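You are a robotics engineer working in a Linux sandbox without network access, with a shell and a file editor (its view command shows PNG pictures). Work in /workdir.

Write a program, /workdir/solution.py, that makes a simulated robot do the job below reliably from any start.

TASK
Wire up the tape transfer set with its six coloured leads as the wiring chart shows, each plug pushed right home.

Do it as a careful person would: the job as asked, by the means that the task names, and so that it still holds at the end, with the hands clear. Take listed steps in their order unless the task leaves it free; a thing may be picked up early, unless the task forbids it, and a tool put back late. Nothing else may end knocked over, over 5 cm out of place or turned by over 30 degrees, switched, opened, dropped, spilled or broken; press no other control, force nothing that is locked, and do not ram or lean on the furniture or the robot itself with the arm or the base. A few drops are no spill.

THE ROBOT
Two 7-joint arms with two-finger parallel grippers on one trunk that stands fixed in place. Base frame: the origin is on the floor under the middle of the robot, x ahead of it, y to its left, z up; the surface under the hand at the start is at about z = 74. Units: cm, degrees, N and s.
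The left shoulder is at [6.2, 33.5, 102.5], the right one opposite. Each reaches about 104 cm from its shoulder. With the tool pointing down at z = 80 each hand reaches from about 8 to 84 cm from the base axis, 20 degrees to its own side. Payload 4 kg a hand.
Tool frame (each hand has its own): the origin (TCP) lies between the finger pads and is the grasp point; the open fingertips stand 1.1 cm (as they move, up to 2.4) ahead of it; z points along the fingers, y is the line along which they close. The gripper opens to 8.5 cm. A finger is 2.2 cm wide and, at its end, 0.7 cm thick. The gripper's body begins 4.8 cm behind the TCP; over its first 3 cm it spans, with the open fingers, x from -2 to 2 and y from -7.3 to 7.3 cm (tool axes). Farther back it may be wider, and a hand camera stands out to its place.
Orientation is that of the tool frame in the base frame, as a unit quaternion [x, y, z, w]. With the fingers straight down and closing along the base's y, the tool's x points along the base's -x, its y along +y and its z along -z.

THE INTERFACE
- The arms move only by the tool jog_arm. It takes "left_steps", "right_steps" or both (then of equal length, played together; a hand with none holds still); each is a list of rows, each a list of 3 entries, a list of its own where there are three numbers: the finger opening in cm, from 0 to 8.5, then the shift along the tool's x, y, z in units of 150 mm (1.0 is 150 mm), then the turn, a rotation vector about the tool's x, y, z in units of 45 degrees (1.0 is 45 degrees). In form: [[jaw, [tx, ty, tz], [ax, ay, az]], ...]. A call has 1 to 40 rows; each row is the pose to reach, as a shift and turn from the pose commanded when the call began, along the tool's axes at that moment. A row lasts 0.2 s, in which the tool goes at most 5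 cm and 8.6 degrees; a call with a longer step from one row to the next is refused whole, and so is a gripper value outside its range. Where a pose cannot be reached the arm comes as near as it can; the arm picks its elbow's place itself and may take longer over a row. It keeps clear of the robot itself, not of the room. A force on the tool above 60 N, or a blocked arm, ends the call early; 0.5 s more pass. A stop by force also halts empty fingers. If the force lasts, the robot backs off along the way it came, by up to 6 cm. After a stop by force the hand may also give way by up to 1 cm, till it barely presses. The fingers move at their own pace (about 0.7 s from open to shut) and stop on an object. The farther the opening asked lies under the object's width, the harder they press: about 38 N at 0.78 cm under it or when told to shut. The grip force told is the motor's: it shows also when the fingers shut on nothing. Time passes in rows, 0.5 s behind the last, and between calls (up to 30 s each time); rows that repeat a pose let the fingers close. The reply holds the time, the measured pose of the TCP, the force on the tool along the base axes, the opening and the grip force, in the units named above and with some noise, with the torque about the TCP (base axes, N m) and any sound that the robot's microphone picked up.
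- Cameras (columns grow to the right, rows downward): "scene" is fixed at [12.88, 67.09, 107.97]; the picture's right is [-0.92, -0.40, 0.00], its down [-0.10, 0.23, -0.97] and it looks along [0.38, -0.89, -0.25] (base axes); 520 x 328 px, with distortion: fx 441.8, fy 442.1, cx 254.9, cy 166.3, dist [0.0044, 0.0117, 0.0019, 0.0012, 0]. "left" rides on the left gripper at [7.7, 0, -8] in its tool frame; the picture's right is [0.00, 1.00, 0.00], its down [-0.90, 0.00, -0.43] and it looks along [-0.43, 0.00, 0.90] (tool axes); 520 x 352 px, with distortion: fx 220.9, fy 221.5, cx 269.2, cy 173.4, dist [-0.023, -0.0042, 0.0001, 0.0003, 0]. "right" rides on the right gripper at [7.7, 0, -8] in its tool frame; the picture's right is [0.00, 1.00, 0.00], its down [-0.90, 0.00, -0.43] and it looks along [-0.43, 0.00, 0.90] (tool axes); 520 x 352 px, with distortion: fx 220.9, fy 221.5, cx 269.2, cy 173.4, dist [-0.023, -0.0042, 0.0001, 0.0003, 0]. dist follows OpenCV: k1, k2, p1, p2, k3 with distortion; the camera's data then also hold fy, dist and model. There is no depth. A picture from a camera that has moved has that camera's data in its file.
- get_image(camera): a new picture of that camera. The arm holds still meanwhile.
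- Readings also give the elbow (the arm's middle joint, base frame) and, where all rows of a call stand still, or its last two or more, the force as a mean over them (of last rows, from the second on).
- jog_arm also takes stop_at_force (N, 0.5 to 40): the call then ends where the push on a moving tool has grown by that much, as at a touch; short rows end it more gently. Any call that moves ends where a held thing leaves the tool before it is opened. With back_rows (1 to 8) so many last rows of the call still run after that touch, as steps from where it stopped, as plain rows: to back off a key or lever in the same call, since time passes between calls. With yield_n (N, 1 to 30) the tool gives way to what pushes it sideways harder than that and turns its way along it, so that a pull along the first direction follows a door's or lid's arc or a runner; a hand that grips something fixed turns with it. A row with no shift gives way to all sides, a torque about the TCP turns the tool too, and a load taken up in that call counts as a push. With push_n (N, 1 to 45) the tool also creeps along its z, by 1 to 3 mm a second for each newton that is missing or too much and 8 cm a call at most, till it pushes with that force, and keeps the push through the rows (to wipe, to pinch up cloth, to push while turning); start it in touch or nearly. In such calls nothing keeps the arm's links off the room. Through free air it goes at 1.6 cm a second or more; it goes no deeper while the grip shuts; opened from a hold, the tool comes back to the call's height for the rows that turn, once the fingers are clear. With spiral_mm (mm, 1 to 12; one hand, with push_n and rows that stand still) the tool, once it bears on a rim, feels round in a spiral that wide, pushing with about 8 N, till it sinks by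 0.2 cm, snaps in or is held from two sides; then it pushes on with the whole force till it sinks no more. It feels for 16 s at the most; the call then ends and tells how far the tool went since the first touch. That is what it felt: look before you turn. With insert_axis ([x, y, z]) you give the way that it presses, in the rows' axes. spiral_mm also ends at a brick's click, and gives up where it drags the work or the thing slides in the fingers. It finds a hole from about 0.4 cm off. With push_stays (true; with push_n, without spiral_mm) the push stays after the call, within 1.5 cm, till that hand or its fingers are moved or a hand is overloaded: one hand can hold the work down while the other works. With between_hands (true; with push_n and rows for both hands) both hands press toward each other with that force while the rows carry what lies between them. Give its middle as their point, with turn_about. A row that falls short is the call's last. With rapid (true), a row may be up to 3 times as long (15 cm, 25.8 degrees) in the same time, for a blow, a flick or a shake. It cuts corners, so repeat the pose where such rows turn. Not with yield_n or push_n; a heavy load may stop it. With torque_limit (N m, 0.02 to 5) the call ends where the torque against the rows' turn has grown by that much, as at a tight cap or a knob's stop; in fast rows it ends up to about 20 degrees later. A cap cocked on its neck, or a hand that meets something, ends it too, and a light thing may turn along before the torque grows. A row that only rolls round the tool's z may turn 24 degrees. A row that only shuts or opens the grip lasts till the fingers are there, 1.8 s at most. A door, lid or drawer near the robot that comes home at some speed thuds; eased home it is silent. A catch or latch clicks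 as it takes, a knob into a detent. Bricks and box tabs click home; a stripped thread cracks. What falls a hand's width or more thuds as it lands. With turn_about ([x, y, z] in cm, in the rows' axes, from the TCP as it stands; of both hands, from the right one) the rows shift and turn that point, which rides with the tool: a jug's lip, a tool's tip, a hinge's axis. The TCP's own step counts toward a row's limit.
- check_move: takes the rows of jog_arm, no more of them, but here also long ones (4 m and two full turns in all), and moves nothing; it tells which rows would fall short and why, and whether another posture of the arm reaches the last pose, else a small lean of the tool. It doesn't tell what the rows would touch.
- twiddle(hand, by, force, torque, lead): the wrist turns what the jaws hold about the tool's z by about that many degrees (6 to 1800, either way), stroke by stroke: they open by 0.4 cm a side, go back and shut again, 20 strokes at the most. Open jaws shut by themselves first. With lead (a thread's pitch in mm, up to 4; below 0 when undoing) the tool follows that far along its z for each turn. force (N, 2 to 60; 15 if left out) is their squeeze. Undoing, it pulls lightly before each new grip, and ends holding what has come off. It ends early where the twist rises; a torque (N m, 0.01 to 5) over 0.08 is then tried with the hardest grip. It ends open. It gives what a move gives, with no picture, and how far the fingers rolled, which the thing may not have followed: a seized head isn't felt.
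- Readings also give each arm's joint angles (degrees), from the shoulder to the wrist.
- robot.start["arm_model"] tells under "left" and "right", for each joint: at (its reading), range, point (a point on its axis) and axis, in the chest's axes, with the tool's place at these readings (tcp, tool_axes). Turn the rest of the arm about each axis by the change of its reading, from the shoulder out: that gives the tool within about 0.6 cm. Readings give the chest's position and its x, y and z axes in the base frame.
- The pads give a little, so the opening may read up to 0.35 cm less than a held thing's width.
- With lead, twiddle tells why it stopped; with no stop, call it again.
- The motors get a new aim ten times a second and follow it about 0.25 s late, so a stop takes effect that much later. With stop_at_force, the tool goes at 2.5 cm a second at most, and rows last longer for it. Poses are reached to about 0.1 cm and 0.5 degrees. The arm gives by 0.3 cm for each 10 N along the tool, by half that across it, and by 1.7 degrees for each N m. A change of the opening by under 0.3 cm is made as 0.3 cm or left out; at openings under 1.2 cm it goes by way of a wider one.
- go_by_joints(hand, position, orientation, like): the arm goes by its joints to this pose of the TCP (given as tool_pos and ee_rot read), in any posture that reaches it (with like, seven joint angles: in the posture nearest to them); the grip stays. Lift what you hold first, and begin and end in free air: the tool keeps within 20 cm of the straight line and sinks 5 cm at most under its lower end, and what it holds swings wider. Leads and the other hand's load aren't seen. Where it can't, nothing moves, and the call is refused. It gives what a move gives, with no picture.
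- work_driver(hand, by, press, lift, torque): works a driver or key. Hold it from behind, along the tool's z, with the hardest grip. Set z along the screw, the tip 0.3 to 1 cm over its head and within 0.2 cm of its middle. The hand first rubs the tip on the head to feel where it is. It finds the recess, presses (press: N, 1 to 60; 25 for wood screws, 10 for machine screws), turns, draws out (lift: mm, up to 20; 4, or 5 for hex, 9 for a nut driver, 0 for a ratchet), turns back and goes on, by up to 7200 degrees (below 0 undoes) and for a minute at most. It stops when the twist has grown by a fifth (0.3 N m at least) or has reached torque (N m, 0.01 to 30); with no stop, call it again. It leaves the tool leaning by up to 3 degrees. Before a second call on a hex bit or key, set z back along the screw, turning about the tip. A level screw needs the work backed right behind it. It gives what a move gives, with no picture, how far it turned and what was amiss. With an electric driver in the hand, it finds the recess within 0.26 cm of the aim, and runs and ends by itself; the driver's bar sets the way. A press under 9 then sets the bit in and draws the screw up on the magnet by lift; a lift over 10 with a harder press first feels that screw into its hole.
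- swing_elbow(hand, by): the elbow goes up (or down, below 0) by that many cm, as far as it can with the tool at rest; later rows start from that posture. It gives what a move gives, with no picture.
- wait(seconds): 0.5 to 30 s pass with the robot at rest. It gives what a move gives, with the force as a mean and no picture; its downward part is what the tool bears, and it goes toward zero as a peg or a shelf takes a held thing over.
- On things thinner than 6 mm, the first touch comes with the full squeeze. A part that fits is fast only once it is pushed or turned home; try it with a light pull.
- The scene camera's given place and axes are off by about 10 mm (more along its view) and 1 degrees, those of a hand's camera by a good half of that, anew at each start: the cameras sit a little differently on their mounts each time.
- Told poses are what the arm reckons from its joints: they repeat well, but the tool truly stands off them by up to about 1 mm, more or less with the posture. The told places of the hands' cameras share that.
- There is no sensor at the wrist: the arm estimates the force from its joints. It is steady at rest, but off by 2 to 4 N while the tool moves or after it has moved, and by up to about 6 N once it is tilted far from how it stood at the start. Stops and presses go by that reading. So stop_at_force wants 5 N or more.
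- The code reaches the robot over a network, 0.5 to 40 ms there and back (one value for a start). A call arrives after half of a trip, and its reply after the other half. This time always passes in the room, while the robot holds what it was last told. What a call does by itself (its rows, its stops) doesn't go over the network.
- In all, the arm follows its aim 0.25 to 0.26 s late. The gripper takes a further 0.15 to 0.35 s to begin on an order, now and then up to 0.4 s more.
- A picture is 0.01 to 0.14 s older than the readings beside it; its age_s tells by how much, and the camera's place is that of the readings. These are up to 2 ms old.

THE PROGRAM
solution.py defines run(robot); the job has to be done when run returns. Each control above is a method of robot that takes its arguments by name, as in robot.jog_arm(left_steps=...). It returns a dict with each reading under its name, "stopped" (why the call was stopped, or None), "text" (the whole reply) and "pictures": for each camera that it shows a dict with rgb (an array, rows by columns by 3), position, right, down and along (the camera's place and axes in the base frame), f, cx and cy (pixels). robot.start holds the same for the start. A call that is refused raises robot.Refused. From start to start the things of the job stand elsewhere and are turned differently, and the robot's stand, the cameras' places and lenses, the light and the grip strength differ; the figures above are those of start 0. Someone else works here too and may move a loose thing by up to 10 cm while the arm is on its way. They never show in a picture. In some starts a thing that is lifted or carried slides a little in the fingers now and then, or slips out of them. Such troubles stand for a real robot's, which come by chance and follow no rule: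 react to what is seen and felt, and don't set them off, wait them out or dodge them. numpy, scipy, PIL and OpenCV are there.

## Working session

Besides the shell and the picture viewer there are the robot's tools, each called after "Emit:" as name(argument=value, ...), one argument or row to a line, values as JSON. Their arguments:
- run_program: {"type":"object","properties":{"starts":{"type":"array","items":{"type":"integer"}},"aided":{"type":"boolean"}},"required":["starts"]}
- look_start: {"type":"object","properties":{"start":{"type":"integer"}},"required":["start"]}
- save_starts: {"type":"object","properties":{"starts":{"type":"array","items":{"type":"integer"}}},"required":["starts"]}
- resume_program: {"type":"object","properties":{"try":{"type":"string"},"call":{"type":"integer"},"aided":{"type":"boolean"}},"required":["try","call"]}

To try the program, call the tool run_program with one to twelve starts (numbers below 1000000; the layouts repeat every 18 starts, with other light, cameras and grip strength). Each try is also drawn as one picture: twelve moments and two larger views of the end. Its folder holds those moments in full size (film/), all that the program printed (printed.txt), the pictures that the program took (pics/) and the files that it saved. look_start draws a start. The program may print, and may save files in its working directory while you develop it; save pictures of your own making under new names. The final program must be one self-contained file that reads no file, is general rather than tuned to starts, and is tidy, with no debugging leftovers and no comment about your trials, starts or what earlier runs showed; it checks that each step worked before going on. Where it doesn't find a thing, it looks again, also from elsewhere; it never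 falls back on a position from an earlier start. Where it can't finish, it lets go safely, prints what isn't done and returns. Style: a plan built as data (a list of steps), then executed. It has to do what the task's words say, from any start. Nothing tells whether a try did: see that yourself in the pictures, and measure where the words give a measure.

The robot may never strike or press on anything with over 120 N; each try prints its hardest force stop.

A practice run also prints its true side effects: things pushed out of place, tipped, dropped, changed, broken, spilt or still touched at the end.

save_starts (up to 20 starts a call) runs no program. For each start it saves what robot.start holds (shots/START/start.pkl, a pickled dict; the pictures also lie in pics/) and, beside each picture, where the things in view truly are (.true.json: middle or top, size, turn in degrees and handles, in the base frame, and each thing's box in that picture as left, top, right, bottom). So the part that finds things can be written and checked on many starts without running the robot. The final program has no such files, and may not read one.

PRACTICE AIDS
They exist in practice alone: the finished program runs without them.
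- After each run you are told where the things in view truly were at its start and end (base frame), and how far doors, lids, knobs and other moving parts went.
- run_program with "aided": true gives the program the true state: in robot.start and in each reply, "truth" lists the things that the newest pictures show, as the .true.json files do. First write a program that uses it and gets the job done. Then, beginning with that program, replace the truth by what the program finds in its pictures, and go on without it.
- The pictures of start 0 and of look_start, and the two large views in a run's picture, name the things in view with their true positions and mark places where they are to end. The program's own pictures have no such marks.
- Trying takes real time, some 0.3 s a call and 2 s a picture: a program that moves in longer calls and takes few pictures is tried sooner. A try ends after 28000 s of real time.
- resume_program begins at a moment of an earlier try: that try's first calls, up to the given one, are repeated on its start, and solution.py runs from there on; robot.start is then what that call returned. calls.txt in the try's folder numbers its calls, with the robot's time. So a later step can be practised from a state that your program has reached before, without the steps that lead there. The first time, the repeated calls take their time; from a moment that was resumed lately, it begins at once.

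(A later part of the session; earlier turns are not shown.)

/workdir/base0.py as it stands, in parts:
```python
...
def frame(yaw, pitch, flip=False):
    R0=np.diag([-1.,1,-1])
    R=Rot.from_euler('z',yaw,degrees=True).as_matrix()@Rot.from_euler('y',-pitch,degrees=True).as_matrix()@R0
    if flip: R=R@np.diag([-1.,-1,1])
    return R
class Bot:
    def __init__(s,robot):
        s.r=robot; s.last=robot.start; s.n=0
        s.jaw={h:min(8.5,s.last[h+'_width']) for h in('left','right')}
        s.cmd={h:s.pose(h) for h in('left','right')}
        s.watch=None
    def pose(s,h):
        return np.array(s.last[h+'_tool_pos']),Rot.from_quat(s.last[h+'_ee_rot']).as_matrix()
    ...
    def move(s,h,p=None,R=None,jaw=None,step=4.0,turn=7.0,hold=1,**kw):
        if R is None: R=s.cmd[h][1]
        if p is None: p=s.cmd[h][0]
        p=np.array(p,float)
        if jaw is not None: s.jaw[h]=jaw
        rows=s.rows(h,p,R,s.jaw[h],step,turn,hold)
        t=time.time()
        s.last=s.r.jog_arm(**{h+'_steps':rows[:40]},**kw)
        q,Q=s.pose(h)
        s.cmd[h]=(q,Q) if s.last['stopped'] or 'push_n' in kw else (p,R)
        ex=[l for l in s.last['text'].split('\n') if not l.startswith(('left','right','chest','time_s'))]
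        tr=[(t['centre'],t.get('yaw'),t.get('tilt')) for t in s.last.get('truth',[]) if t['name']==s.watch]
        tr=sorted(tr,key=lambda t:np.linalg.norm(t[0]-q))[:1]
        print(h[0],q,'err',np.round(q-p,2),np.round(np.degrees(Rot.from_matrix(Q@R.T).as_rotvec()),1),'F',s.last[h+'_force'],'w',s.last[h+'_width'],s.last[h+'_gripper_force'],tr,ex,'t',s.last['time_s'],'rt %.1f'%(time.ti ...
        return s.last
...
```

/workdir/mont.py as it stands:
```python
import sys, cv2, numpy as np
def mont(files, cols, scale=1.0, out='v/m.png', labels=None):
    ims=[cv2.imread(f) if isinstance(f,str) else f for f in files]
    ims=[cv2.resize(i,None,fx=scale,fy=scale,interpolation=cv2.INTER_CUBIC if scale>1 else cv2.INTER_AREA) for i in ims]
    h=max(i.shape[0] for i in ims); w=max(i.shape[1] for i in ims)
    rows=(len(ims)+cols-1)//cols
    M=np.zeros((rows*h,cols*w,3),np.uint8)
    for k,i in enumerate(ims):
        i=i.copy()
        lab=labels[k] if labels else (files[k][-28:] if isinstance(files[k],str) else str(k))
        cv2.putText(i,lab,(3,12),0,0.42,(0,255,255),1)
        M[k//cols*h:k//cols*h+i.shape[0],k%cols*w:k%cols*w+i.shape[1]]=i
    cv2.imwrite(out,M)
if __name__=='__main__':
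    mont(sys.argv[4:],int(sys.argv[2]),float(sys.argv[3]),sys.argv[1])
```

Emit:
run_program(
  starts=[0],
  aided=true,
)

```text
start 0: the program ran to its end; ended at 105 s after 95 calls; force stops 0; side effects: none; picture: runs/005_start0/film.png
truly, at the start (base frame, cm): yellow lead middle [42.8, -9.7, 74.4]; yellow plug middle [39.1, 14.1, 74.6], turned 8.0 degrees; yellow plug middle [46.4, -33.6, 74.6], turned -171.0 degrees; white lead middle [21.2, -18.5, 74.3]; white plug middle [20.3, 5.6, 74.6], turned 2.0 degrees; white plug middle [21.9, -42.6, 74.6], turned -178.0 degrees; red lead middle [30.6, -13.1, 74.3]; red plug middle [26.9, 10.8, 74.6], turned 9.0 degrees; red plug middle [34.0, -37.0, 74.6], turned -171.0 degrees; grey lead middle [42.6, -19.6, 74.3]; grey plug middle [44.4, 4.5, 74.5], turned -4.0 degrees; grey plug middle [40.9, -43.6, 74.5], turned 176.0 degrees; green lead middle [31.0, -32.4, 74.2]; green plug middle [27.2, -8.4, 74.5], turned 15.0 degrees; green plug middle [33.4, -56.7, 74.5], turned -175.0 degrees; blue lead middle [36.8, -20.4, 74.2]
truly, at the end (base frame, cm): yellow lead middle [40.1, -11.4, 74.3]; yellow plug middle [46.2, 11.2, 74.6], turned -30.0 degrees; yellow plug middle [45.7, -33.1, 74.6], turned -137.0 degrees; white lead middle [21.2, -18.5, 74.3]; white plug middle [20.3, 5.6, 74.6], turned 2.0 degrees; white plug middle [21.9, -42.6, 74.6], turned -178.0 degrees; red lead middle [30.6, -13.1, 74.3]; red plug middle [26.9, 10.8, 74.6], turned 9.0 degrees; red plug middle [34.0, -37.0, 74.6], turned -171.0 degrees; grey lead middle [40.5, -24.4, 75.1]; grey plug middle [50.1, -15.5, 77.9], turned -90.0 degrees; grey plug middle [41.2, -45.1, 74.5], turned 166.0 degrees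; green lead middle [31.0, -32.4, 74.2]; green plug middle [27.2, -8.4, 74.5], turned 15.0 degrees; green plug middle [33.4, -56.7, 74.5], turned -175.0 degrees; blue lead middle [36.7, -20.3, 74.2]
[] t 84.3 rt 2.2
from behind
l [ 46.59 -15.57  80.01] err [-0.01  0.02  0.01] [-0.2 -0.2 -0. ] F [1.5, -0.5, 1.5] w 3.0 0.0 [([50.1, -15.5, 78.0], -90.0, 90)] [] t 85.7 rt 0.9
l [ 46.59 -15.57  80.01] err [-0.01  0.02  0.01] [-0.2 -0.2 -0. ] F [1.5, -0.5, 1.4] w 0.96 0.2 [([50.1, -15.5, 78.0], -90.0, 90)] [] t 87.6 rt 1.6
l [ 46.9  -15.54  79.97] err [-0.05  0.06 -0.02] [ 0.1 -0.2  0. ] F [-0.7, 0.2, 0.5] w 0.96 0.0 [([50.1, -15.5, 78.0], -90.0, 90)] [] t 88.6 rt 1.2
l [ 47.05 -15.67  80.01] err [-0.25 -0.03  0.  ] [ 0.2  0.  -0.1] F [-4.1, 0.0, 1.7] w 0.96 0.1 [([50.1, -15.5, 78.0], -90.0, 90)] [] t 89.5 rt 1.5
l [ 47.08 -15.66  80.01] err [-0.57 -0.08  0.01] [-0.   0.5 -0.3] F [-8.0, 0.5, 2.7] w 0.96 0.2 [([50.1, -15.5, 78.0], -90.0, 91)] [] t 90.5 rt 1.3
l [ 47.09 -15.69  80.  ] err [-0.91 -0.16  0.01] [ 0.3  0.7 -0.3] F [-12.2, 1.5, 3.6] w 1.0 1.0 [([50.1, -15.5, 78.0], -90.0, 91)] [] t 91.4 rt 1.2
l [ 47.08 -15.68  79.96] err [-1.27 -0.22 -0.03] [ 0.3  0.8 -0.2] F [-16.9, 3.1, 4.4] w 1.0 0.5 [([50.1, -15.5, 78.0], -90.0, 91)] [] t 92.3 rt 1.5
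l [ 47.11 -15.67  79.97] err [-1.59 -0.27 -0.05] [ 0.4  1.3 -0.2] F [-22.0, 4.2, 6.1] w 1.0 0.6 [([50.1, -15.5, 78.0], -90.0, 91)] [] t 93.3 rt 1.1
l [ 47.09 -15.53  79.9 ] err [-1.96 -0.18 -0.14] [ 0.4  1.5 -0.4] F [-24.8, 6.1, 5.7] w 0.7 10.1 [([50.1, -15.5, 77.9], -90.0, 92)] [] t 94.8 rt 3.1
l [ 47.1  -15.53  79.91] err [-2.3  -0.14 -0.2 ] [ 0.4  2.1 -0.7] F [-29.3, 7.5, 6.4] w 0.7 10.6 [([50.1, -15.5, 77.9], -90.0, 93)] [] t 95.7 rt 1.2
l [ 47.11 -15.55  79.89] err [-2.64 -0.12 -0.28] [ 0.9  2.7 -0.5] F [-35.5, 9.2, 7.0] w 0.7 10.1 [([50.1, -15.5, 77.9], -90.0, 93)] [] t 96.7 rt 1.7
l [ 47.1  -15.55  79.87] err [-3.   -0.09 -0.37] [ 0.9  3.  -0.4] F [-38.6, 12.4, 7.7] w 0.7 9.6 [([50.1, -15.5, 77.9], -90.0, 93)] [] t 97.6 rt 1.4
l [ 46.61 -15.56  80.01] err [0.01 0.03 0.01] [-0.1 -0.2 -0. ] F [1.5, -2.0, 0.8] w 0.89 0.9 [([50.1, -15.5, 77.9], -90.0, 93)] ['stopped in row 9 (left hand): the held thing left the tool; the commanded pose is now the measured one'] t 99.9 rt 5.6
l [ 46.59 -15.58  80.01] err [-0.02 -0.02  0.  ] [0. 0. 0.] F [1.7, -1.7, 0.7] w 2.96 0.1 [([50.1, -15.5, 77.9], -90.0, 93)] [] t 101.4 rt 1.7
l [ 47.59 -15.59  85.03] err [-0.01  0.    0.03] [-0.1 -0.2 -0. ] F [-0.4, -1.5, 0.5] w 2.96 0.1 [([50.1, -15.5, 77.9], -90.0, 93)] [] t 103.0 rt 1.1
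l [ 41.92  -7.96 105.05] err [-0.08  0.04  0.05] [-0.2 -0.1  0. ] F [-0.3, -1.8, 0.9] w 8.51 0.1 [([50.1, -15.5, 77.9], -90.0, 93)] [] t 104.9 rt 1.5
```

```bash
cd /workdir; sed -e 's/ rt .*//; s/  */ /g' runs/005_start0/printed.txt | head -75; python3 mont.py v/a.png 3 1 $(ls runs/005_start0/pics/*.png | sed -n '4,$p')
```

```text
r [ 39.92 -50.02 100.03] err [-0.08 -0.02 0.03] [ 0. -0.2 -0.1] F [-0.2, -0.9, -0.8] w 8.51 0.0 [] [] t 1.7
l [39.14 13.22 81.68] err [-0.09 0.03 -0. ] [ 0.1 0.3 -0. ] F [1.0, -1.3, 1.6] w 2.44 0.0 [([39.1, 14.1, 74.6], 8.0, 90)] [] t 5.4
l [39.17 13.2 76.64] err [-0.06 0.01 -0.04] [ 0.1 0.4 -0.1] F [-0.6, 0.3, 2.0] w 2.44 0.1 [([39.1, 14.1, 74.6], 8.0, 90)] [] t 7.2
l [39.17 13.21 76.65] err [-0.06 0.02 -0.03] [ 0.1 0.4 -0.1] F [-0.6, 0.3, 2.3] w 1.18 38.2 [([39.0, 14.1, 74.6], 8.0, 90)] [] t 9.3
l [39.26 13.19 82.7 ] err [0.03 0. 0.02] [-0. 0.3 -0. ] F [-0.2, -0.5, -0.4] w 1.18 38.1 [([39.1, 14.1, 80.6], 8.0, 90)] [] t 10.9
l [43.67 8.11 82.08] err [-0.07 0.01 0.05] [0. 0.1 0. ] F [-0.2, -0.2, -1.0] w 1.18 37.9 [([44.5, 8.1, 80.0], -89.0, 90)] [] t 14.6
l [47.74 8.14 80.04] err [0. 0.04 0.01] [0.1 0.2 0.1] F [-2.5, 0.7, -0.4] w 1.18 37.3 [([48.6, 8.2, 78.0], -89.0, 90)] [] t 16.3
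l [47.86 8.07 80.01] err [-0.08 0. -0.02] [0.2 0.3 0.2] F [-3.3, 0.7, 0.4] w 1.18 37.8 [([48.7, 8.1, 78.0], -89.0, 90)] [] t 17.3
l [48.08 8.07 80.03] err [-0.06 -0.02 -0.01] [0.2 0.4 0.3] F [-1.0, -0.5, 1.2] w 1.18 37.8 [([48.9, 8.1, 77.9], -89.0, 90)] [] t 18.2
l [48.29 8.03 80.05] err [-0.05 -0.08 0.01] [-0.2 0.2 -0.1] F [-0.3, -0.1, -0.6] w 1.18 37.9 [([49.1, 8.0, 78.0], -90.0, 90)] [] t 19.2
l [48.42 8.07 80.06] err [-0.12 -0.09 0.03] [-0.1 0.3 -0. ] F [-2.7, -0.2, 1.2] w 1.18 37.6 [([49.2, 8.1, 78.0], -90.0, 90)] [] t 20.1
l [48.52 8.07 80.05] err [-0.22 -0.11 0.04] [ 0.1 0. -0.2] F [-4.4, -1.6, 2.0] w 1.18 37.7 [([49.4, 8.1, 78.0], -90.0, 90)] [] t 21.0
l [48.59 8.07 80.07] err [-0.35 -0.13 0.07] [ 0.1 0. -0. ] F [-8.9, -0.8, 2.4] w 1.18 37.7 [([49.4, 8.1, 78.0], -90.0, 90)] [] t 22.0
l [48.72 8.06 80.08] err [-0.42 -0.16 0.11] [ 0.2 0.4 -0.2] F [-9.0, -1.1, 4.4] w 1.18 37.4 [([49.5, 8.1, 78.0], -90.0, 90)] [] t 22.9
l [48.75 8.09 80.06] err [-0.59 -0.15 0.12] [-0. 0.2 -0.5] F [-12.6, -1.6, 3.4] w 1.18 38.6 [([49.6, 8.1, 78.0], -90.0, 90)] [] t 23.8
l [48.78 8.1 80.08] err [-0.76 -0.15 0.16] [ 0. 0.5 -0.4] F [-12.9, -1.8, 5.2] w 1.18 37.6 [([49.6, 8.1, 78.0], -90.0, 90)] [] t 24.8
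l [48.87 8.08 79.99] err [-0.87 -0.17 0.1 ] [ 0.2 0.8 -0.4] F [-17.2, -2.3, 8.1] w 1.15 38.4 [([49.7, 8.1, 77.9], -90.0, 92)] [] t 25.7
l [48.9 8.08 79.95] err [-1.04 -0.18 0.03] [ 0.2 0.9 -0.4] F [-18.7, -1.8, 5.4] w 1.15 37.7 [([49.7, 8.1, 77.9], -91.0, 93)] [] t 26.6
l [48.92 8.08 79.96] err [-1.22 -0.19 -0.02] [ 0.3 1.3 -0.4] F [-22.0, -1.6, 6.8] w 1.15 37.5 [([49.7, 8.1, 77.9], -91.0, 93)] [] t 27.6
l [48.95 8.1 79.94] err [-1.39 -0.18 -0.09] [ 0. 1.5 -0.3] F [-24.8, -1.2, 5.8] w 1.15 37.1 [([49.7, 8.1, 77.9], -91.0, 93)] [] t 28.5
l [48.93 8.11 79.91] err [ 0.08 0.01 -0.03] [-0.2 -0.2 -0.3] F [1.3, -1.7, 0.2] w 1.15 38.0 [([49.7, 8.1, 77.9], -91.0, 93)] [] t 30.1
l [48.82 8.19 79.92] err [-0.03 0.09 -0.02] [-0.2 -0.2 -0.3] F [-0.6, -1.1, 1.1] w 2.15 0.1 [([49.7, 8.1, 77.9], -91.0, 93)] [] t 31.8
from behind
l [46.6 8.08 80.01] err [0. 0.05 0.01] [-0.2 -0.2 -0.3] F [0.3, 0.1, -0.1] w 2.15 0.1 [([49.7, 8.1, 77.9], -91.0, 93)] [] t 33.2
l [46.58 8.08 80.01] err [-0.02 0.05 0.01] [-0.2 -0.2 -0.3] F [0.3, 0.1, -0.1] w 0.93 0.1 [([49.7, 8.1, 77.9], -91.0, 93)] [] t 34.9
l [46.7 7.99 80.01] err [-0.25 -0. 0.02] [ 0.2 0.3 -0. ] F [-4.5, -0.5, -0.5] w 0.96 0.4 [([49.7, 8.1, 77.9], -91.0, 93)] [] t 35.9
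l [46.71 7.99 79.98] err [-0.59 -0.03 -0. ] [ 0.3 0.5 -0. ] F [-9.1, 0.3, 0.7] w 0.96 0.5 [([49.7, 8.1, 77.9], -91.0, 94)] [] t 36.8
l [46.74 8.04 79.96] err [-0.91 -0.01 -0.03] [ 0.4 1. -0.1] F [-14.7, 1.3, 4.3] w 0.96 0.4 [([49.7, 8.1, 77.8], -91.0, 95)] [] t 37.8
l [46.79 8.08 79.89] err [-1.21 0.04 -0.13] [ 0.4 1.5 -0.2] F [-18.9, 1.1, 4.2] w 0.96 0.4 [([49.8, 8.1, 77.8], -92.0, 95)] [] t 38.7
l [47.94 7.98 80.11] err [-0.41 -0.03 0.01] [0.2 0.4 0. ] F [-8.6, -0.2, 2.5] w 1.11 18.9 [([49.8, 8.0, 77.9], -89.0, 94)] [] t 40.1
l [47.97 7.98 80.12] err [-0.73 -0.06 0.1 ] [ 0.1 0.5 -0.1] F [-13.8, -0.5, 5.9] w 1.11 18.1 [([49.8, 8.0, 77.9], -89.0, 94)] [] t 41.0
l [48.21 7.97 80.11] err [-0.84 -0.11 0.18] [ 0.1 0.5 -0.1] F [-15.2, -0.2, 6.8] w 1.11 18.5 [([49.8, 8.0, 77.8], -89.0, 96)] [] t 42.0
l [48.55 7.98 80.2 ] err [-0.85 -0.14 0.34] [ 0.1 0.9 -0.4] F [-17.0, 0.8, 10.6] w 1.11 18.6 [([49.8, 8.0, 77.8], -89.0, 96)] [] t 42.9
l [48.81 7.97 80.2 ] err [-0.94 -0.19 0.49] [ 0.2 1. -0.4] F [-18.2, 1.4, 14.2] w 1.15 19.6 [([49.8, 8.0, 77.8], -89.0, 96)] [] t 43.9
l [49.31 8.1 79.86] err [-0.79 -0.1 0.29] [-0.1 0.5 0. ] F [-14.3, 0.4, 10.3] w 1.18 21.7 [([49.8, 8.1, 77.8], -90.0, 95)] [] t 44.8
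l [46.59 7.97 80. ] err [-0.01 -0.06 0. ] [ 0.1 -0.1 -0.1] F [-0.5, -0.3, -0.2] w 1.15 21.2 [([47.0, 8.0, 78.0], -91.0, 92)] [] t 47.2
l [46.59 7.97 80. ] err [-0.01 -0.06 0. ] [ 0.1 -0.1 -0.1] F [-0.5, -0.4, 0.0] w 2.18 0.0 [([46.5, 12.0, 74.6], -41.0, 90)] [] t 48.9
l [47.57 8.07 85.05] err [-0.03 0.04 0.05] [ 0.1 -0.1 0. ] F [-1.2, -0.3, -0.2] w 2.18 0.1 [([46.5, 12.0, 74.6], -41.0, 90)] [] t 50.4
l [ 4.194e+01 -1.000e-02 9.501e+01] err [-0.06 -0.01 0.01] [0.1 0. 0. ] F [0.3, 0.8, 0.1] w 2.18 0.0 [([46.5, 12.0, 74.6], -41.0, 90)] [] t 52.0
l [44.34 3.54 81.63] err [ 0. -0.04 -0.05] [ 0. -0. -0.2] F [-1.2, -1.0, 1.4] w 3.18 0.0 [([44.4, 4.5, 74.5], -4.0, 90)] [] t 55.4
l [44.29 3.59 76.68] err [-0.05 0.01 -0. ] [ 0. -0. -0.2] F [-0.9, -0.4, 2.4] w 3.18 0.2 [([44.4, 4.5, 74.5], -4.0, 90)] [] t 57.1
l [44.29 3.6 76.69] err [-0.05 0.02 0.01] [ 0. -0. -0.2] F [-1.0, -0.5, 2.6] w 2.0 37.7 [([44.3, 4.5, 74.6], -4.0, 90)] [] t 59.0
l [44.29 3.61 82.7 ] err [-0.05 0.03 0.02] [ 0. -0. -0.2] F [0.6, -0.1, -0.7] w 2.0 37.7 [([44.3, 4.5, 80.6], -4.0, 90)] [] t 60.6
l [ 43.7 -15.55 82.14] err [-0.02 -0. -0.03] [-0.1 -0.1 0.2] F [-0.8, 0.1, -0.8] w 2.04 37.4 [([44.5, -15.5, 80.0], -89.0, 90)] [] t 63.9
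l [ 47.7 -15.54 80.19] err [-0.02 0.01 0.02] [-0.1 -0.1 0.2] F [0.0, -0.2, 0.2] w 2.0 38.3 [([48.5, -15.5, 78.0], -89.0, 90)] [] t 65.7
l [ 47.93 -15.54 80.15] err [ 0.01 0.01 -0.01] [ 0.2 0. -0.2] F [-1.8, -0.6, 0.2] w 2.0 37.9 [([48.8, -15.5, 78.0], -90.0, 90)] [] t 66.7
l [ 48.05 -15.59 80.15] err [-0.07 -0.03 -0.02] [-0.1 -0.1 0.1] F [-0.1, -0.1, 1.1] w 2.0 37.4 [([48.9, -15.6, 78.0], -89.0, 90)] [] t 67.6
l [ 48.3 -15.5 80.19] err [-0.02 0.03 0. ] [-0.2 -0.1 0.3] F [-0.6, 0.5, -0.6] w 2.0 37.5 [([49.1, -15.5, 78.0], -89.0, 90)] [] t 68.5
l [ 48.43 -15.57 80.15] err [-0.09 -0.01 -0.02] [ 0. -0. 0.] F [-1.5, -0.2, -1.1] w 2.0 38.1 [([49.3, -15.5, 78.0], -90.0, 90)] [] t 69.6
l [ 48.53 -15.56 80.16] err [-0.19 -0.02 -0.03] [ 0.1 0.1 -0.1] F [-3.2, 0.5, -0.2] w 2.0 38.2 [([49.4, -15.5, 78.0], -90.0, 90)] [] t 70.5
l [ 48.63 -15.57 80.17] err [-0.29 -0.04 -0.02] [-0.1 0.4 0.1] F [-6.2, 0.4, 1.1] w 2.0 37.6 [([49.4, -15.6, 78.0], -89.0, 90)] [] t 71.5
l [ 48.71 -15.57 80.16] err [-0.41 -0.05 -0.04] [-0. 0.5 0.1] F [-7.2, 0.1, 1.2] w 2.0 37.8 [([49.5, -15.5, 78.0], -89.0, 90)] [] t 72.4
l [ 48.75 -15.56 80.16] err [-0.57 -0.06 -0.04] [-0.1 0.6 -0. ] F [-9.8, 1.7, 1.7] w 2.0 37.6 [([49.6, -15.5, 78.0], -90.0, 90)] [] t 73.3
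l [ 48.8 -15.54 80.17] err [-0.72 -0.05 -0.04] [-0.2 0.9 -0.3] F [-11.2, 1.3, 2.0] w 2.0 37.5 [([49.6, -15.5, 78.0], -90.0, 90)] [] t 74.3
l [ 48.96 -15.57 80.15] err [-0.76 -0.08 -0.06] [ 0.3 0.8 -0.1] F [-11.4, 1.5, 0.7] w 2.0 38.2 [([49.8, -15.5, 78.0], -89.0, 90)] [] t 75.2
l [ 49.2 -15.55 80.16] err [-0.72 -0.07 -0.07] [ 0.2 0.9 -0.3] F [-10.6, 1.7, 1.8] w 2.0 37.5 [([50.0, -15.5, 78.0], -90.0, 90)] ['heard: snap'] t 76.1
l [ 49.25 -15.53 80.15] err [-0.87 -0.05 -0.08] [ 0.1 0.9 -0.5] F [-11.3, 0.7, 1.4] w 2.0 37.2 [([50.1, -15.5, 78.0], -90.0, 90)] [] t 77.1
l [ 49.24 -15.54 80.15] err [-1.08 -0.05 -0.1 ] [ 0.2 0.8 -0.6] F [-14.7, 1.4, 2.2] w 2.0 38.0 [([50.1, -15.5, 78.0], -90.0, 90)] [] t 78.0
l [ 49.26 -15.55 80.16] err [-1.26 -0.06 -0.1 ] [ 0.5 1. -0.6] F [-18.8, 3.9, 3.5] w 2.0 37.6 [([50.1, -15.5, 78.0], -90.0, 90)] [] t 78.9
l [ 49.25 -15.55 80.15] err [-1.47 -0.06 -0.12] [ 0.6 1. -0.6] F [-21.7, 5.1, 3.9] w 2.0 37.5 [([50.1, -15.5, 78.0], -90.0, 90)] [] t 79.9
l [ 49.26 -15.55 80.16] err [-1.66 -0.06 -0.12] [ 0.9 1.2 -0.6] F [-25.1, 6.8, 5.2] w 2.0 38.0 [([50.1, -15.5, 78.0], -90.0, 90)] [] t 80.8
l [ 49.25 -15.53 80.15] err [ 0.09 0.02 -0.01] [-0.2 -0.2 -0. ] F [1.4, -1.7, -1.3] w 2.0 37.5 [([50.1, -15.5, 78.0], -90.0, 90)] [] t 82.6
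l [ 49.12 -15.5 80.14] err [-0.04 0.05 -0.02] [-0.2 -0.2 -0. ] F [-0.9, 0.2, 0.0] w 3.0 0.1 [([50.1, -15.5, 78.0], -90.0, 90)] [] t 84.3
from behind
l [ 46.59 -15.57 80.01] err [-0.01 0.02 0.01] [-0.2 -0.2 -0. ] F [1.5, -0.5, 1.5] w 3.0 0.0 [([50.1, -15.5, 78.0], -90.0, 90)] [] t 85.7
l [ 46.59 -15.57 80.01] err [-0.01 0.02 0.01] [-0.2 -0.2 -0. ] F [1.5, -0.5, 1.4] w 0.96 0.2 [([50.1, -15.5, 78.0], -90.0, 90)] [] t 87.6
l [ 46.9 -15.54 79.97] err [-0.05 0.06 -0.02] [ 0.1 -0.2 0. ] F [-0.7, 0.2, 0.5] w 0.96 0.0 [([50.1, -15.5, 78.0], -90.0, 90)] [] t 88.6
l [ 47.05 -15.67 80.01] err [-0.25 -0.03 0. ] [ 0.2 0. -0.1] F [-4.1, 0.0, 1.7] w 0.96 0.1 [([50.1, -15.5, 78.0], -90.0, 90)] [] t 89.5
l [ 47.08 -15.66 80.01] err [-0.57 -0.08 0.01] [-0. 0.5 -0.3] F [-8.0, 0.5, 2.7] w 0.96 0.2 [([50.1, -15.5, 78.0], -90.0, 91)] [] t 90.5
l [ 47.09 -15.69 80. ] err [-0.91 -0.16 0.01] [ 0.3 0.7 -0.3] F [-12.2, 1.5, 3.6] w 1.0 1.0 [([50.1, -15.5, 78.0], -90.0, 91)] [] t 91.4
l [ 47.08 -15.68 79.96] err [-1.27 -0.22 -0.03] [ 0.3 0.8 -0.2] F [-16.9, 3.1, 4.4] w 1.0 0.5 [([50.1, -15.5, 78.0], -90.0, 91)] [] t 92.3
l [ 47.11 -15.67 79.97] err [-1.59 -0.27 -0.05] [ 0.4 1.3 -0.2] F [-22.0, 4.2, 6.1] w 1.0 0.6 [([50.1, -15.5, 78.0], -90.0, 91)] [] t 93.3
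l [ 47.09 -15.53 79.9 ] err [-1.96 -0.18 -0.14] [ 0.4 1.5 -0.4] F [-24.8, 6.1, 5.7] w 0.7 10.1 [([50.1, -15.5, 77.9], -90.0, 92)] [] t 94.8
l [ 47.1 -15.53 79.91] err [-2.3 -0.14 -0.2 ] [ 0.4 2.1 -0.7] F [-29.3, 7.5, 6.4] w 0.7 10.6 [([50.1, -15.5, 77.9], -90.0, 93)] [] t 95.7
l [ 47.11 -15.55 79.89] err [-2.64 -0.12 -0.28] [ 0.9 2.7 -0.5] F [-35.5, 9.2, 7.0] w 0.7 10.1 [([50.1, -15.5, 77.9], -90.0, 93)] [] t 96.7
```

View /workdir/v/a.png

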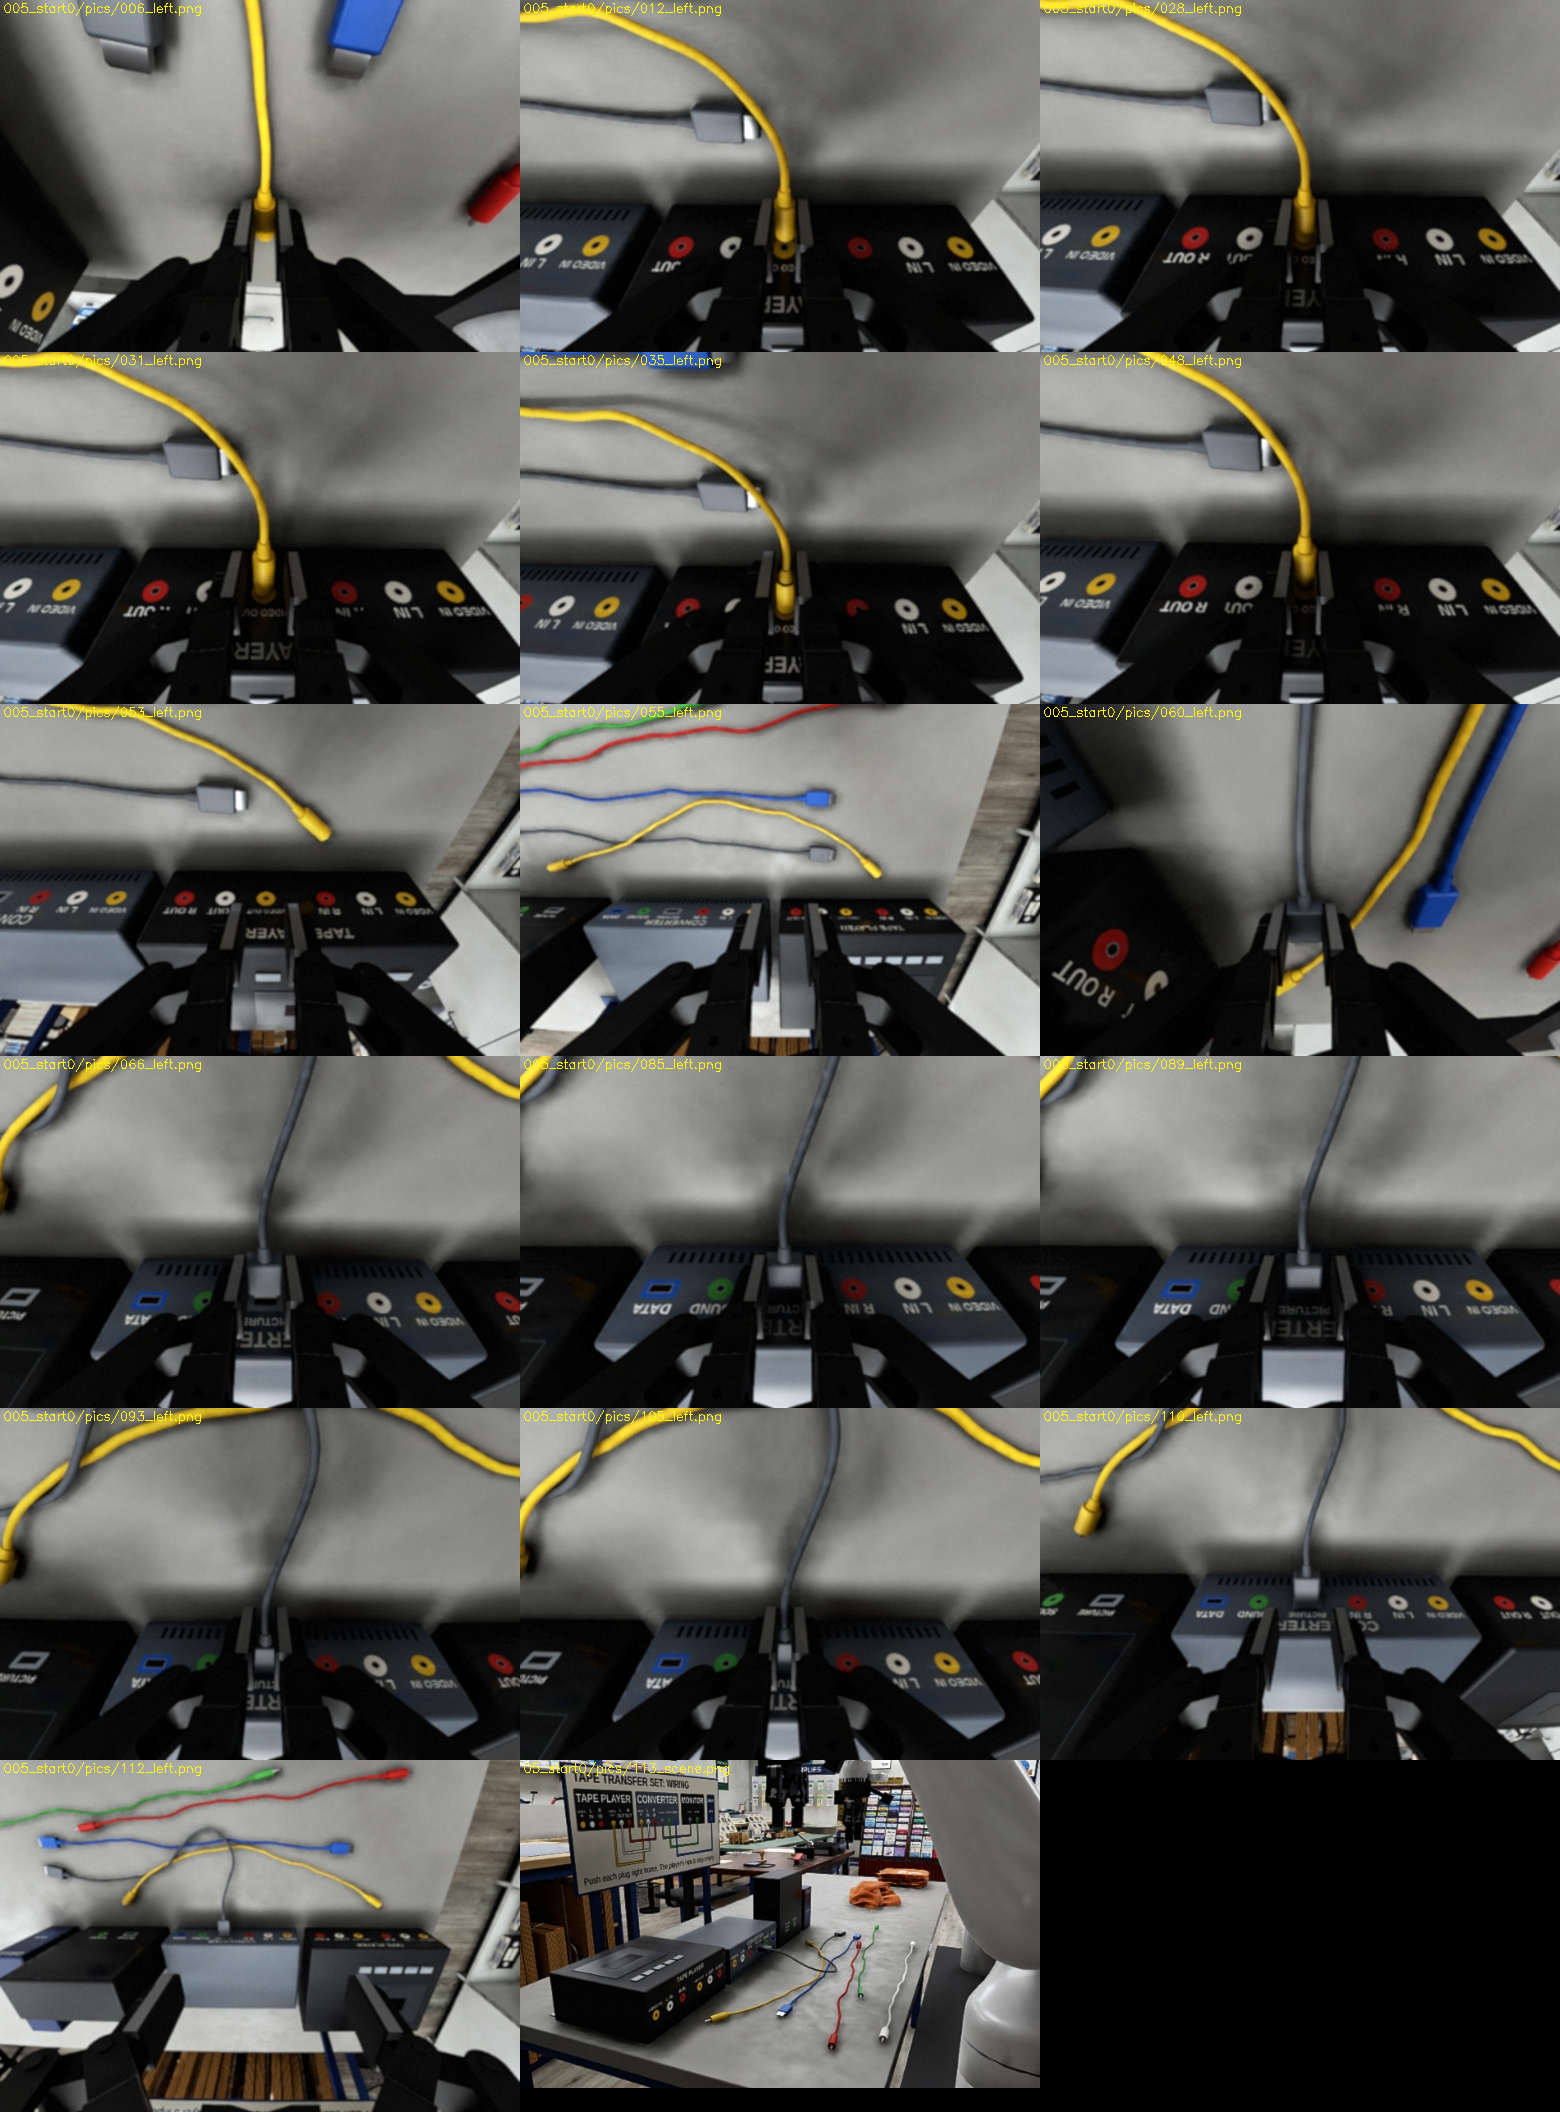

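```bash
cd /workdir; cat base0.py > solution.py; cat >> solution.py <<'E'
def plug(b,h):
    q=b.pose(h)[0]
    return min([t for t in b.last['truth'] if t['name']==b.watch],key=lambda t:np.linalg.norm(t['centre']-q))
def run(robot):
    b=Bot(robot); h='left'; b.watch='yellow plug'; b.jaw[h]=0
    S=np.array([51.62,8.05,77.98]); R=frame(0,15)
    b.move(h)
    for name,off,kw in [('push',(0,0),dict(push_n=22)),('spiral',(0,0),dict(push_n=22,spiral_mm=3)),('spiral',(0,0.1),dict(push_n=22,spiral_mm=3)),('spiral',(0,-0.1),dict(push_n=22,spiral_mm=3)),('spiral',(0.15,0),dict(push_n=22,spiral_mm=3)),('spiral',(-0.2,0.2),dict(push_n=22,spiral_mm=4))]:
        p,Q=b.pose(h); loc=Q.T@(plug(b,h)['centre']-p)
        print('=====',name,off,loc.round(2))
        b.move(h,S+[-2.5,*off]-R@loc,R,step=1)
        p0=b.cmd[h][0]
        b.move(h,hold=15 if name=='push' else 1,insert_axis=list(R.T@[1,0,0]),**kw)
        b.move(h,hold=1)
        b.move(h,b.pose(h)[0]-[1,0,0],R,step=.3)
        b.move(h,p0-[2,0,0],R,step=.3)
        b.move(h,p0-[1,0,0],R,step=.3)
E
cat runs/005_start0/calls.txt | head -14
```

```text
1 1.7 s jog_arm
2 5.4 s jog_arm
3 7.2 s jog_arm
4 9.3 s jog_arm
5 9.3 s get_image
6 10.9 s jog_arm
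7 14.6 s jog_arm
8 16.3 s jog_arm
9 16.4 s get_image
10 17.3 s jog_arm
11 18.2 s jog_arm
12 19.2 s jog_arm
13 20.1 s jog_arm
14 21.0 s jog_arm
```

Emit:
resume_program(
  try="runs/005_start0",
  call=9,
  aided=true,
)

```text
start 0: the program ran to its end; ended at 105 s after 37 calls; force stops 0; side effects: none; picture: runs/006_start0/film.png
truly, at the start (base frame, cm): yellow lead middle [42.8, -9.7, 74.4]; yellow plug middle [39.1, 14.1, 74.6], turned 8.0 degrees; yellow plug middle [46.4, -33.6, 74.6], turned -171.0 degrees; white lead middle [21.2, -18.5, 74.3]; white plug middle [20.3, 5.6, 74.6], turned 2.0 degrees; white plug middle [21.9, -42.6, 74.6], turned -178.0 degrees; red lead middle [30.6, -13.1, 74.3]; red plug middle [26.9, 10.8, 74.6], turned 9.0 degrees; red plug middle [34.0, -37.0, 74.6], turned -171.0 degrees; grey lead middle [42.6, -19.6, 74.3]; grey plug middle [44.4, 4.5, 74.5], turned -4.0 degrees; grey plug middle [40.9, -43.6, 74.5], turned 176.0 degrees; green lead middle [31.0, -32.4, 74.2]; green plug middle [27.2, -8.4, 74.5], turned 15.0 degrees; green plug middle [33.4, -56.7, 74.5], turned -175.0 degrees; blue lead middle [36.8, -20.4, 74.2]
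truly, at the end (base frame, cm): yellow lead middle [42.0, -9.4, 75.0]; yellow plug middle [49.7, 8.1, 77.9], turned -90.0 degrees; yellow plug middle [46.1, -32.5, 74.6], turned -165.0 degrees; white lead middle [21.2, -18.5, 74.3]; white plug middle [20.3, 5.6, 74.6], turned 2.0 degrees; white plug middle [21.9, -42.6, 74.6], turned -178.0 degrees; red lead middle [30.6, -13.1, 74.3]; red plug middle [26.9, 10.8, 74.6], turned 9.0 degrees; red plug middle [34.0, -37.0, 74.6], turned -171.0 degrees; grey lead middle [42.6, -19.6, 74.3]; grey plug middle [44.4, 4.5, 74.5], turned -4.0 degrees; grey plug middle [40.9, -43.6, 74.5], turned 176.0 degrees; green lead middle [31.0, -32.4, 74.2]; green plug middle [27.2, -8.4, 74.5], turned 15.0 degrees; green plug middle [33.4, -56.7, 74.5], turned -175.0 degrees; blue lead middle [36.8, -20.4, 74.2]
 w 1.15 37.9 [([47.2, 8.0, 78.0], -89.0, 85)] [] t 79.7 rt 4.0
l [46.74  8.   80.35] err [ 0.04  0.02 -0.02] [ 0.1 -0.1 -0.1] F [-1.0, -0.6, 0.5] w 1.15 37.7 [([48.2, 8.0, 78.0], -89.0, 85)] [] t 81.3 rt 2.8
===== spiral (0.15, 0) [-0.8  -0.    2.65]
l [47.7   8.19 80.36] err [ 0.04 -0.01  0.03] [ 0.1 -0.1 -0.1] F [-2.4, -0.8, 0.0] w 1.15 38.1 [([49.2, 8.2, 78.0], -89.0, 85)] [] t 82.2 rt 1.8
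l [48.71  8.12 80.48] err [ 1.05 -0.08  0.15] [ 0.2  9.5 -0.4] F [-1.1, 0.2, -0.7] w 1.15 37.5 [([49.7, 8.1, 78.1], -90.0, 87)] ['the left tool went since the first touch: [0.98, -0.07, 0.07]', 'stopped in row 2 (left hand): it sank and bears again, or is held from two sides; the commanded pose is now the measured one'] t 86.9 rt 10.3
l [48.71  8.12 80.48] err [0. 0. 0.] [ 0.1 -0.   0. ] F [-1.3, 0.4, -0.1] w 1.15 37.8 [([49.7, 8.1, 78.1], -90.0, 87)] [] t 87.9 rt 1.1
l [48.26  8.13 80.44] err [ 0.55  0.01 -0.04] [-0.1 -0.6  0.1] F [9.4, -0.8, -2.7] w 1.15 37.4 [([49.7, 8.1, 78.1], -90.0, 87)] [] t 89.4 rt 2.9
l [45.7   8.22 80.35] err [0.04 0.02 0.02] [ 0.  -0.1  0. ] F [1.2, -0.6, 0.2] w 1.15 37.5 [([47.2, 8.2, 77.9], -91.0, 86)] [] t 91.5 rt 3.8
l [46.7   8.22 80.3 ] err [ 0.04  0.02 -0.03] [ 0.  -0.1  0. ] F [0.3, -0.8, -0.6] w 1.15 37.8 [([48.2, 8.2, 77.9], -91.0, 86)] [] t 93.1 rt 2.4
===== spiral (-0.2, 0.2) [-0.82 -0.02  2.71]
l [47.66  7.86 80.54] err [ 0.04 -0.01 -0.04] [ 0.  -0.1  0. ] F [-0.8, -0.8, 0.5] w 1.15 37.8 [([49.2, 7.9, 78.1], -91.0, 86)] [] t 94.2 rt 2.1
l [48.66  8.06 80.47] err [ 1.04  0.19 -0.11] [ 0.5  8.3 -0.5] F [-0.8, -0.3, -2.1] w 1.15 37.7 [([49.7, 8.1, 78.1], -89.0, 87)] ['the left tool went since the first touch: [0.98, 0.2, -0.08]', 'stopped in row 2 (left hand): it sank and bears again, or is held from two sides; the commanded pose is now the measured one'] t 100.1 rt 12.7
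l [48.66  8.06 80.48] err [0.   0.   0.01] [0.  0.1 0. ] F [-1.3, 0.1, -1.3] w 1.15 37.7 [([49.7, 8.1, 78.1], -89.0, 87)] [] t 101.1 rt 1.3
l [48.29  8.08 80.5 ] err [0.63 0.02 0.02] [-0.2 -0.2  0.1] F [9.6, -1.9, -4.2] w 1.15 37.8 [([49.7, 8.1, 78.1], -89.0, 86)] [] t 102.6 rt 3.3
l [46.01  7.91 80.64] err [0.39 0.04 0.06] [-0.4  0.1 -0.2] F [0.5, -1.2, 1.2] w 0.0 30.1 [([49.7, 8.1, 77.9], -90.0, 93)] ['stopped in row 6 (left hand): the held thing left the tool; the commanded pose is now the measured one'] t 104.1 rt 3.3
l [46.63  7.84 80.58] err [ 0.01 -0.03 -0.  ] [ 0.1  0.1 -0.1] F [-0.4, 0.1, 1.6] w 0.0 30.6 [([49.7, 8.1, 77.9], -90.0, 93)] [] t 105.5 rt 2.6
```

```bash
cd /workdir; sed -e 's/ rt .*//; s/  */ /g; s/the commanded pose is now the measured one//' runs/006_start0/printed.txt | head -32
```

```text
l [47.73 8.11 80.07] err [-0.01 -0.01 0.03] [ 0. -0.1 0. ] F [-2.5, 0.7, -0.4] w 1.18 37.2 [([48.6, 8.1, 78.0], -89.0, 90)] [] t 17.3
===== push (0, 0) [-0.3 -0.02 2.22]
l [48.22 8.02 80.04] err [-0.03 -0.05 -0.01] [0.1 0.1 0.1] F [-1.1, -1.0, 0.6] w 1.18 38.0 [([49.0, 8.0, 78.0], -89.0, 90)] [] t 18.2
l [49.15 8.1 79.96] err [ 0.9 0.03 -0.09] [ 0.3 1.1 -0.3] F [-20.3, 1.5, 5.1] w 1.18 38.3 [([49.9, 8.1, 77.9], -91.0, 93)] [] t 22.0
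l [49.15 8.1 79.96] err [0. 0. 0.] [0. 0. 0.] F [-20.3, 1.5, 5.1] w 1.18 37.8 [([49.9, 8.1, 77.9], -91.0, 93)] [] t 22.9
l [49.12 8.07 79.89] err [ 0.97 -0.03 -0.07] [-0.2 -0.7 0.1] F [-5.1, 1.3, 2.4] w 1.18 37.4 [([49.9, 8.1, 77.9], -91.0, 94)] [] t 24.4
l [48.82 8.11 80.19] err [2.57 0.04 0.14] [-0.7 -2.6 0.4] F [22.7, -1.5, -7.8] w 1.15 37.6 [([49.8, 8.1, 78.1], -89.0, 87)] [] t 26.6
l [48.85 8.1 80.23] err [1.6 0.03 0.18] [-0.4 -1.8 0.3] F [6.1, 0.3, -2.3] w 1.15 37.8 [([49.8, 8.1, 78.1], -89.0, 86)] [] t 28.1
===== spiral (0, 0) [-0.29 0.01 2.31]
l [48.92 8.09 80.24] err [0.68 0.05 0.1 ] [-0.1 -0.7 0.1] F [-9.9, 2.2, 2.6] w 1.15 37.3 [([49.8, 8.1, 78.1], -89.0, 86)] [] t 29.1
l [49.04 8.15 80.27] err [0.8 0.11 0.13] [-0.1 1.6 -1.2] F [-1.6, 0.5, -0.6] w 1.15 38.0 [([49.8, 8.1, 78.1], -90.0, 86)] ['the left tool went since the first touch: [0.14, 0.07, 0.02]', 'stopped in row 2 (left hand): it sank and bears again, or is held from two sides; '] t 37.4
l [49.04 8.15 80.28] err [0. 0. 0.01] [0. 0. 0.] F [-1.6, 0.5, 0.1] w 1.15 37.7 [([49.8, 8.1, 78.1], -90.0, 86)] [] t 38.3
l [48.94 8.11 80.21] err [ 0.9 -0.04 -0.07] [-0.2 -0.7 0.1] F [15.0, -2.7, -7.5] w 1.15 38.1 [([49.8, 8.1, 78.1], -90.0, 88)] [] t 39.8
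l [46.3 8. 80.14] err [ 0.06 -0.04 0. ] [ 0.1 0.1 -0.1] F [-0.1, -0.8, 0.3] w 1.15 37.5 [([47.9, 8.0, 77.9], -90.0, 87)] [] t 42.0
l [47.29 8.03 80.16] err [ 0.05 -0.01 0.02] [ 0.1 0.1 -0.1] F [-1.9, -0.1, 0.4] w 1.15 37.6 [([48.9, 8.0, 77.9], -90.0, 87)] [] t 43.5
===== spiral (0, 0.1) [-0.97 -0.03 2.6 ]
l [47.57 8.09 80.39] err [0.06 0.01 0.05] [ 0.1 0.1 -0.1] F [1.0, 0.3, -0.9] w 1.15 37.9 [([49.1, 8.1, 78.1], -90.0, 87)] [] t 44.4
l [48.34 8.07 80.47] err [ 0.83 -0.01 0.13] [-0.2 1. 0.1] F [-6.4, 1.3, -3.6] w 1.18 38.0 [([49.7, 8.1, 78.1], -89.0, 86)] ['the left tool went since the first touch: [0.5, -0.03, 0.07]'] t 61.5
l [48.34 8.07 80.47] err [0. 0. 0.] [0.1 0. 0. ] F [-6.5, 1.3, -3.2] w 1.18 37.7 [([49.7, 8.1, 78.1], -89.0, 86)] [] t 62.5
l [48.27 8.08 80.57] err [0.93 0.01 0.1 ] [-1.2 -1.1 -0. ] F [5.2, 1.9, -7.5] w 1.18 37.6 [([49.7, 8.1, 78.2], -88.0, 84)] [] t 64.0
l [46.06 7.9 80.62] err [ 0.55 -0.18 0.28] [-0.9 -1. -0.2] F [0.9, -0.8, 0.3] w 1.15 37.7 [([47.5, 7.9, 78.2], -88.0, 82)] [] t 66.2
l [47.04 7.87 80.57] err [ 0.53 -0.21 0.23] [-0.8 -0.9 -0.1] F [-0.4, -0.1, 0.0] w 1.15 37.9 [([48.5, 7.9, 78.1], -88.0, 82)] [] t 67.7
===== spiral (0, -0.1) [-0.73 0.07 2.77]
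l [47.71 7.84 80.64] err [ 0.01 -0.14 0.27] [-0.8 -0.3 -0.3] F [-9.9, 0.5, 1.9] w 1.15 38.1 [([49.2, 7.8, 78.2], -88.0, 82)] [] t 68.8
l [48.33 8.06 80.52] err [0.63 0.08 0.15] [-1.7 2. -0.5] F [-2.5, 0.0, -0.4] w 1.18 37.8 [([49.7, 8.0, 78.2], -88.0, 85)] ['the left tool went since the first touch: [0.62, 0.21, -0.09]', 'stopped in row 2 (left hand): it sank and bears again, or is held from two sides; '] t 75.3
l [48.33 8.06 80.52] err [0. 0. 0.] [0. 0. 0.] F [-2.7, 0.2, 0.2] w 1.18 38.0 [([49.7, 8.0, 78.2], -88.0, 85)] [] t 76.3
l [48.19 8.05 80.55] err [ 0.86 -0.01 0.03] [-0.7 -0.9 0.1] F [14.9, -2.5, -6.5] w 1.15 38.1 [([49.7, 8.1, 78.2], -88.0, 85)] [] t 77.8
l [45.7 7.99 80.38] err [0. 0.01 0.01] [ 0.1 -0.2 -0.1] F [0.3, 0.2, -0.3] w 1.15 37.9 [([47.2, 8.0, 78.0], -89.0, 85)] [] t 79.7
l [46.74 8. 80.35] err [ 0.04 0.02 -0.02] [ 0.1 -0.1 -0.1] F [-1.0, -0.6, 0.5] w 1.15 37.7 [([48.2, 8.0, 78.0], -89.0, 85)] [] t 81.3
===== spiral (0.15, 0) [-0.8 -0. 2.65]
l [47.7 8.19 80.36] err [ 0.04 -0.01 0.03] [ 0.1 -0.1 -0.1] F [-2.4, -0.8, 0.0] w 1.15 38.1 [([49.2, 8.2, 78.0], -89.0, 85)] [] t 82.2
l [48.71 8.12 80.48] err [ 1.05 -0.08 0.15] [ 0.2 9.5 -0.4] F [-1.1, 0.2, -0.7] w 1.15 37.5 [([49.7, 8.1, 78.1], -90.0, 87)] ['the left tool went since the first touch: [0.98, -0.07, 0.07]', 'stopped in row 2 (left hand): it sank and bears again, or is held from two sides; '] t 86.9
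```

```bash
cd /workdir; python3 - <<'E'
s=open('base0.py').read()
s=s.replace("        q,Q=s.pose(h)\n        s.cmd[h]","        q,Q=s.pose(h)\n        s.log.append((h,p,R,{k:v for k,v in s.last.items() if k!='pictures'})); pickle.dump(s.log,open('log.pkl','wb'))\n        s.cmd[h]")
s=s.replace("s.watch=None","s.watch=None; s.log=[]")
open('base0.py','w').write(s)
E
cat base0.py > solution.py; cat >> solution.py <<'E'
def plug(b,h):
    q=b.pose(h)[0]
    return min([t for t in b.last['truth'] if t['name']==b.watch],key=lambda t:np.linalg.norm(t['centre']-q))
def run(robot):
    b=Bot(robot); h='left'; b.watch='yellow plug'; b.jaw[h]=0
    S=np.array([51.62,8.08,78.0]); R=frame(0,15)
    b.move(h)
    p,Q=b.pose(h); loc=Q.T@(plug(b,h)['centre']-p)
    b.move(h,S+[-3.2,0,0]-R@loc,R,step=1)
    F0=np.array(b.move(h,S+[-2.6,0,0]-R@loc,R,step=.3,hold=2)[h+'_force'])
    F=F0*0
    for k in range(16):
        c,C=b.cmd[h]; p,Q=b.pose(h)
        c=c+[0.2,0,0]; c[1:]+=0.02*F[1:]
        C=Rot.from_rotvec(0.7*Rot.from_matrix(R@Q.T).as_rotvec()).as_matrix()@C
        r=b.move(h,c,C,hold=2); F=np.array(r[h+'_force'])-F0*[1,0,0]
        if 'snap' in r['text'] or F[0]<-26: break
    p,Q=b.pose(h); p=p+[0.4,0,0]
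    print('probe')
    for d in ([0,0,0],[0.8,0,0],[0,0,0],[0,.3,0],[0,-.3,0],[0,0,0],[0,0,.15],[0,0,-.15],[0,0,0],[-.8,0,0],[-1.2,0,0],[-1.6,0,0],[-2,0,0],[-2.5,0,0],[-3,0,0]):
        b.move(h,p+d,Q,step=.3,hold=2)
E
```

```text
(no output)
```

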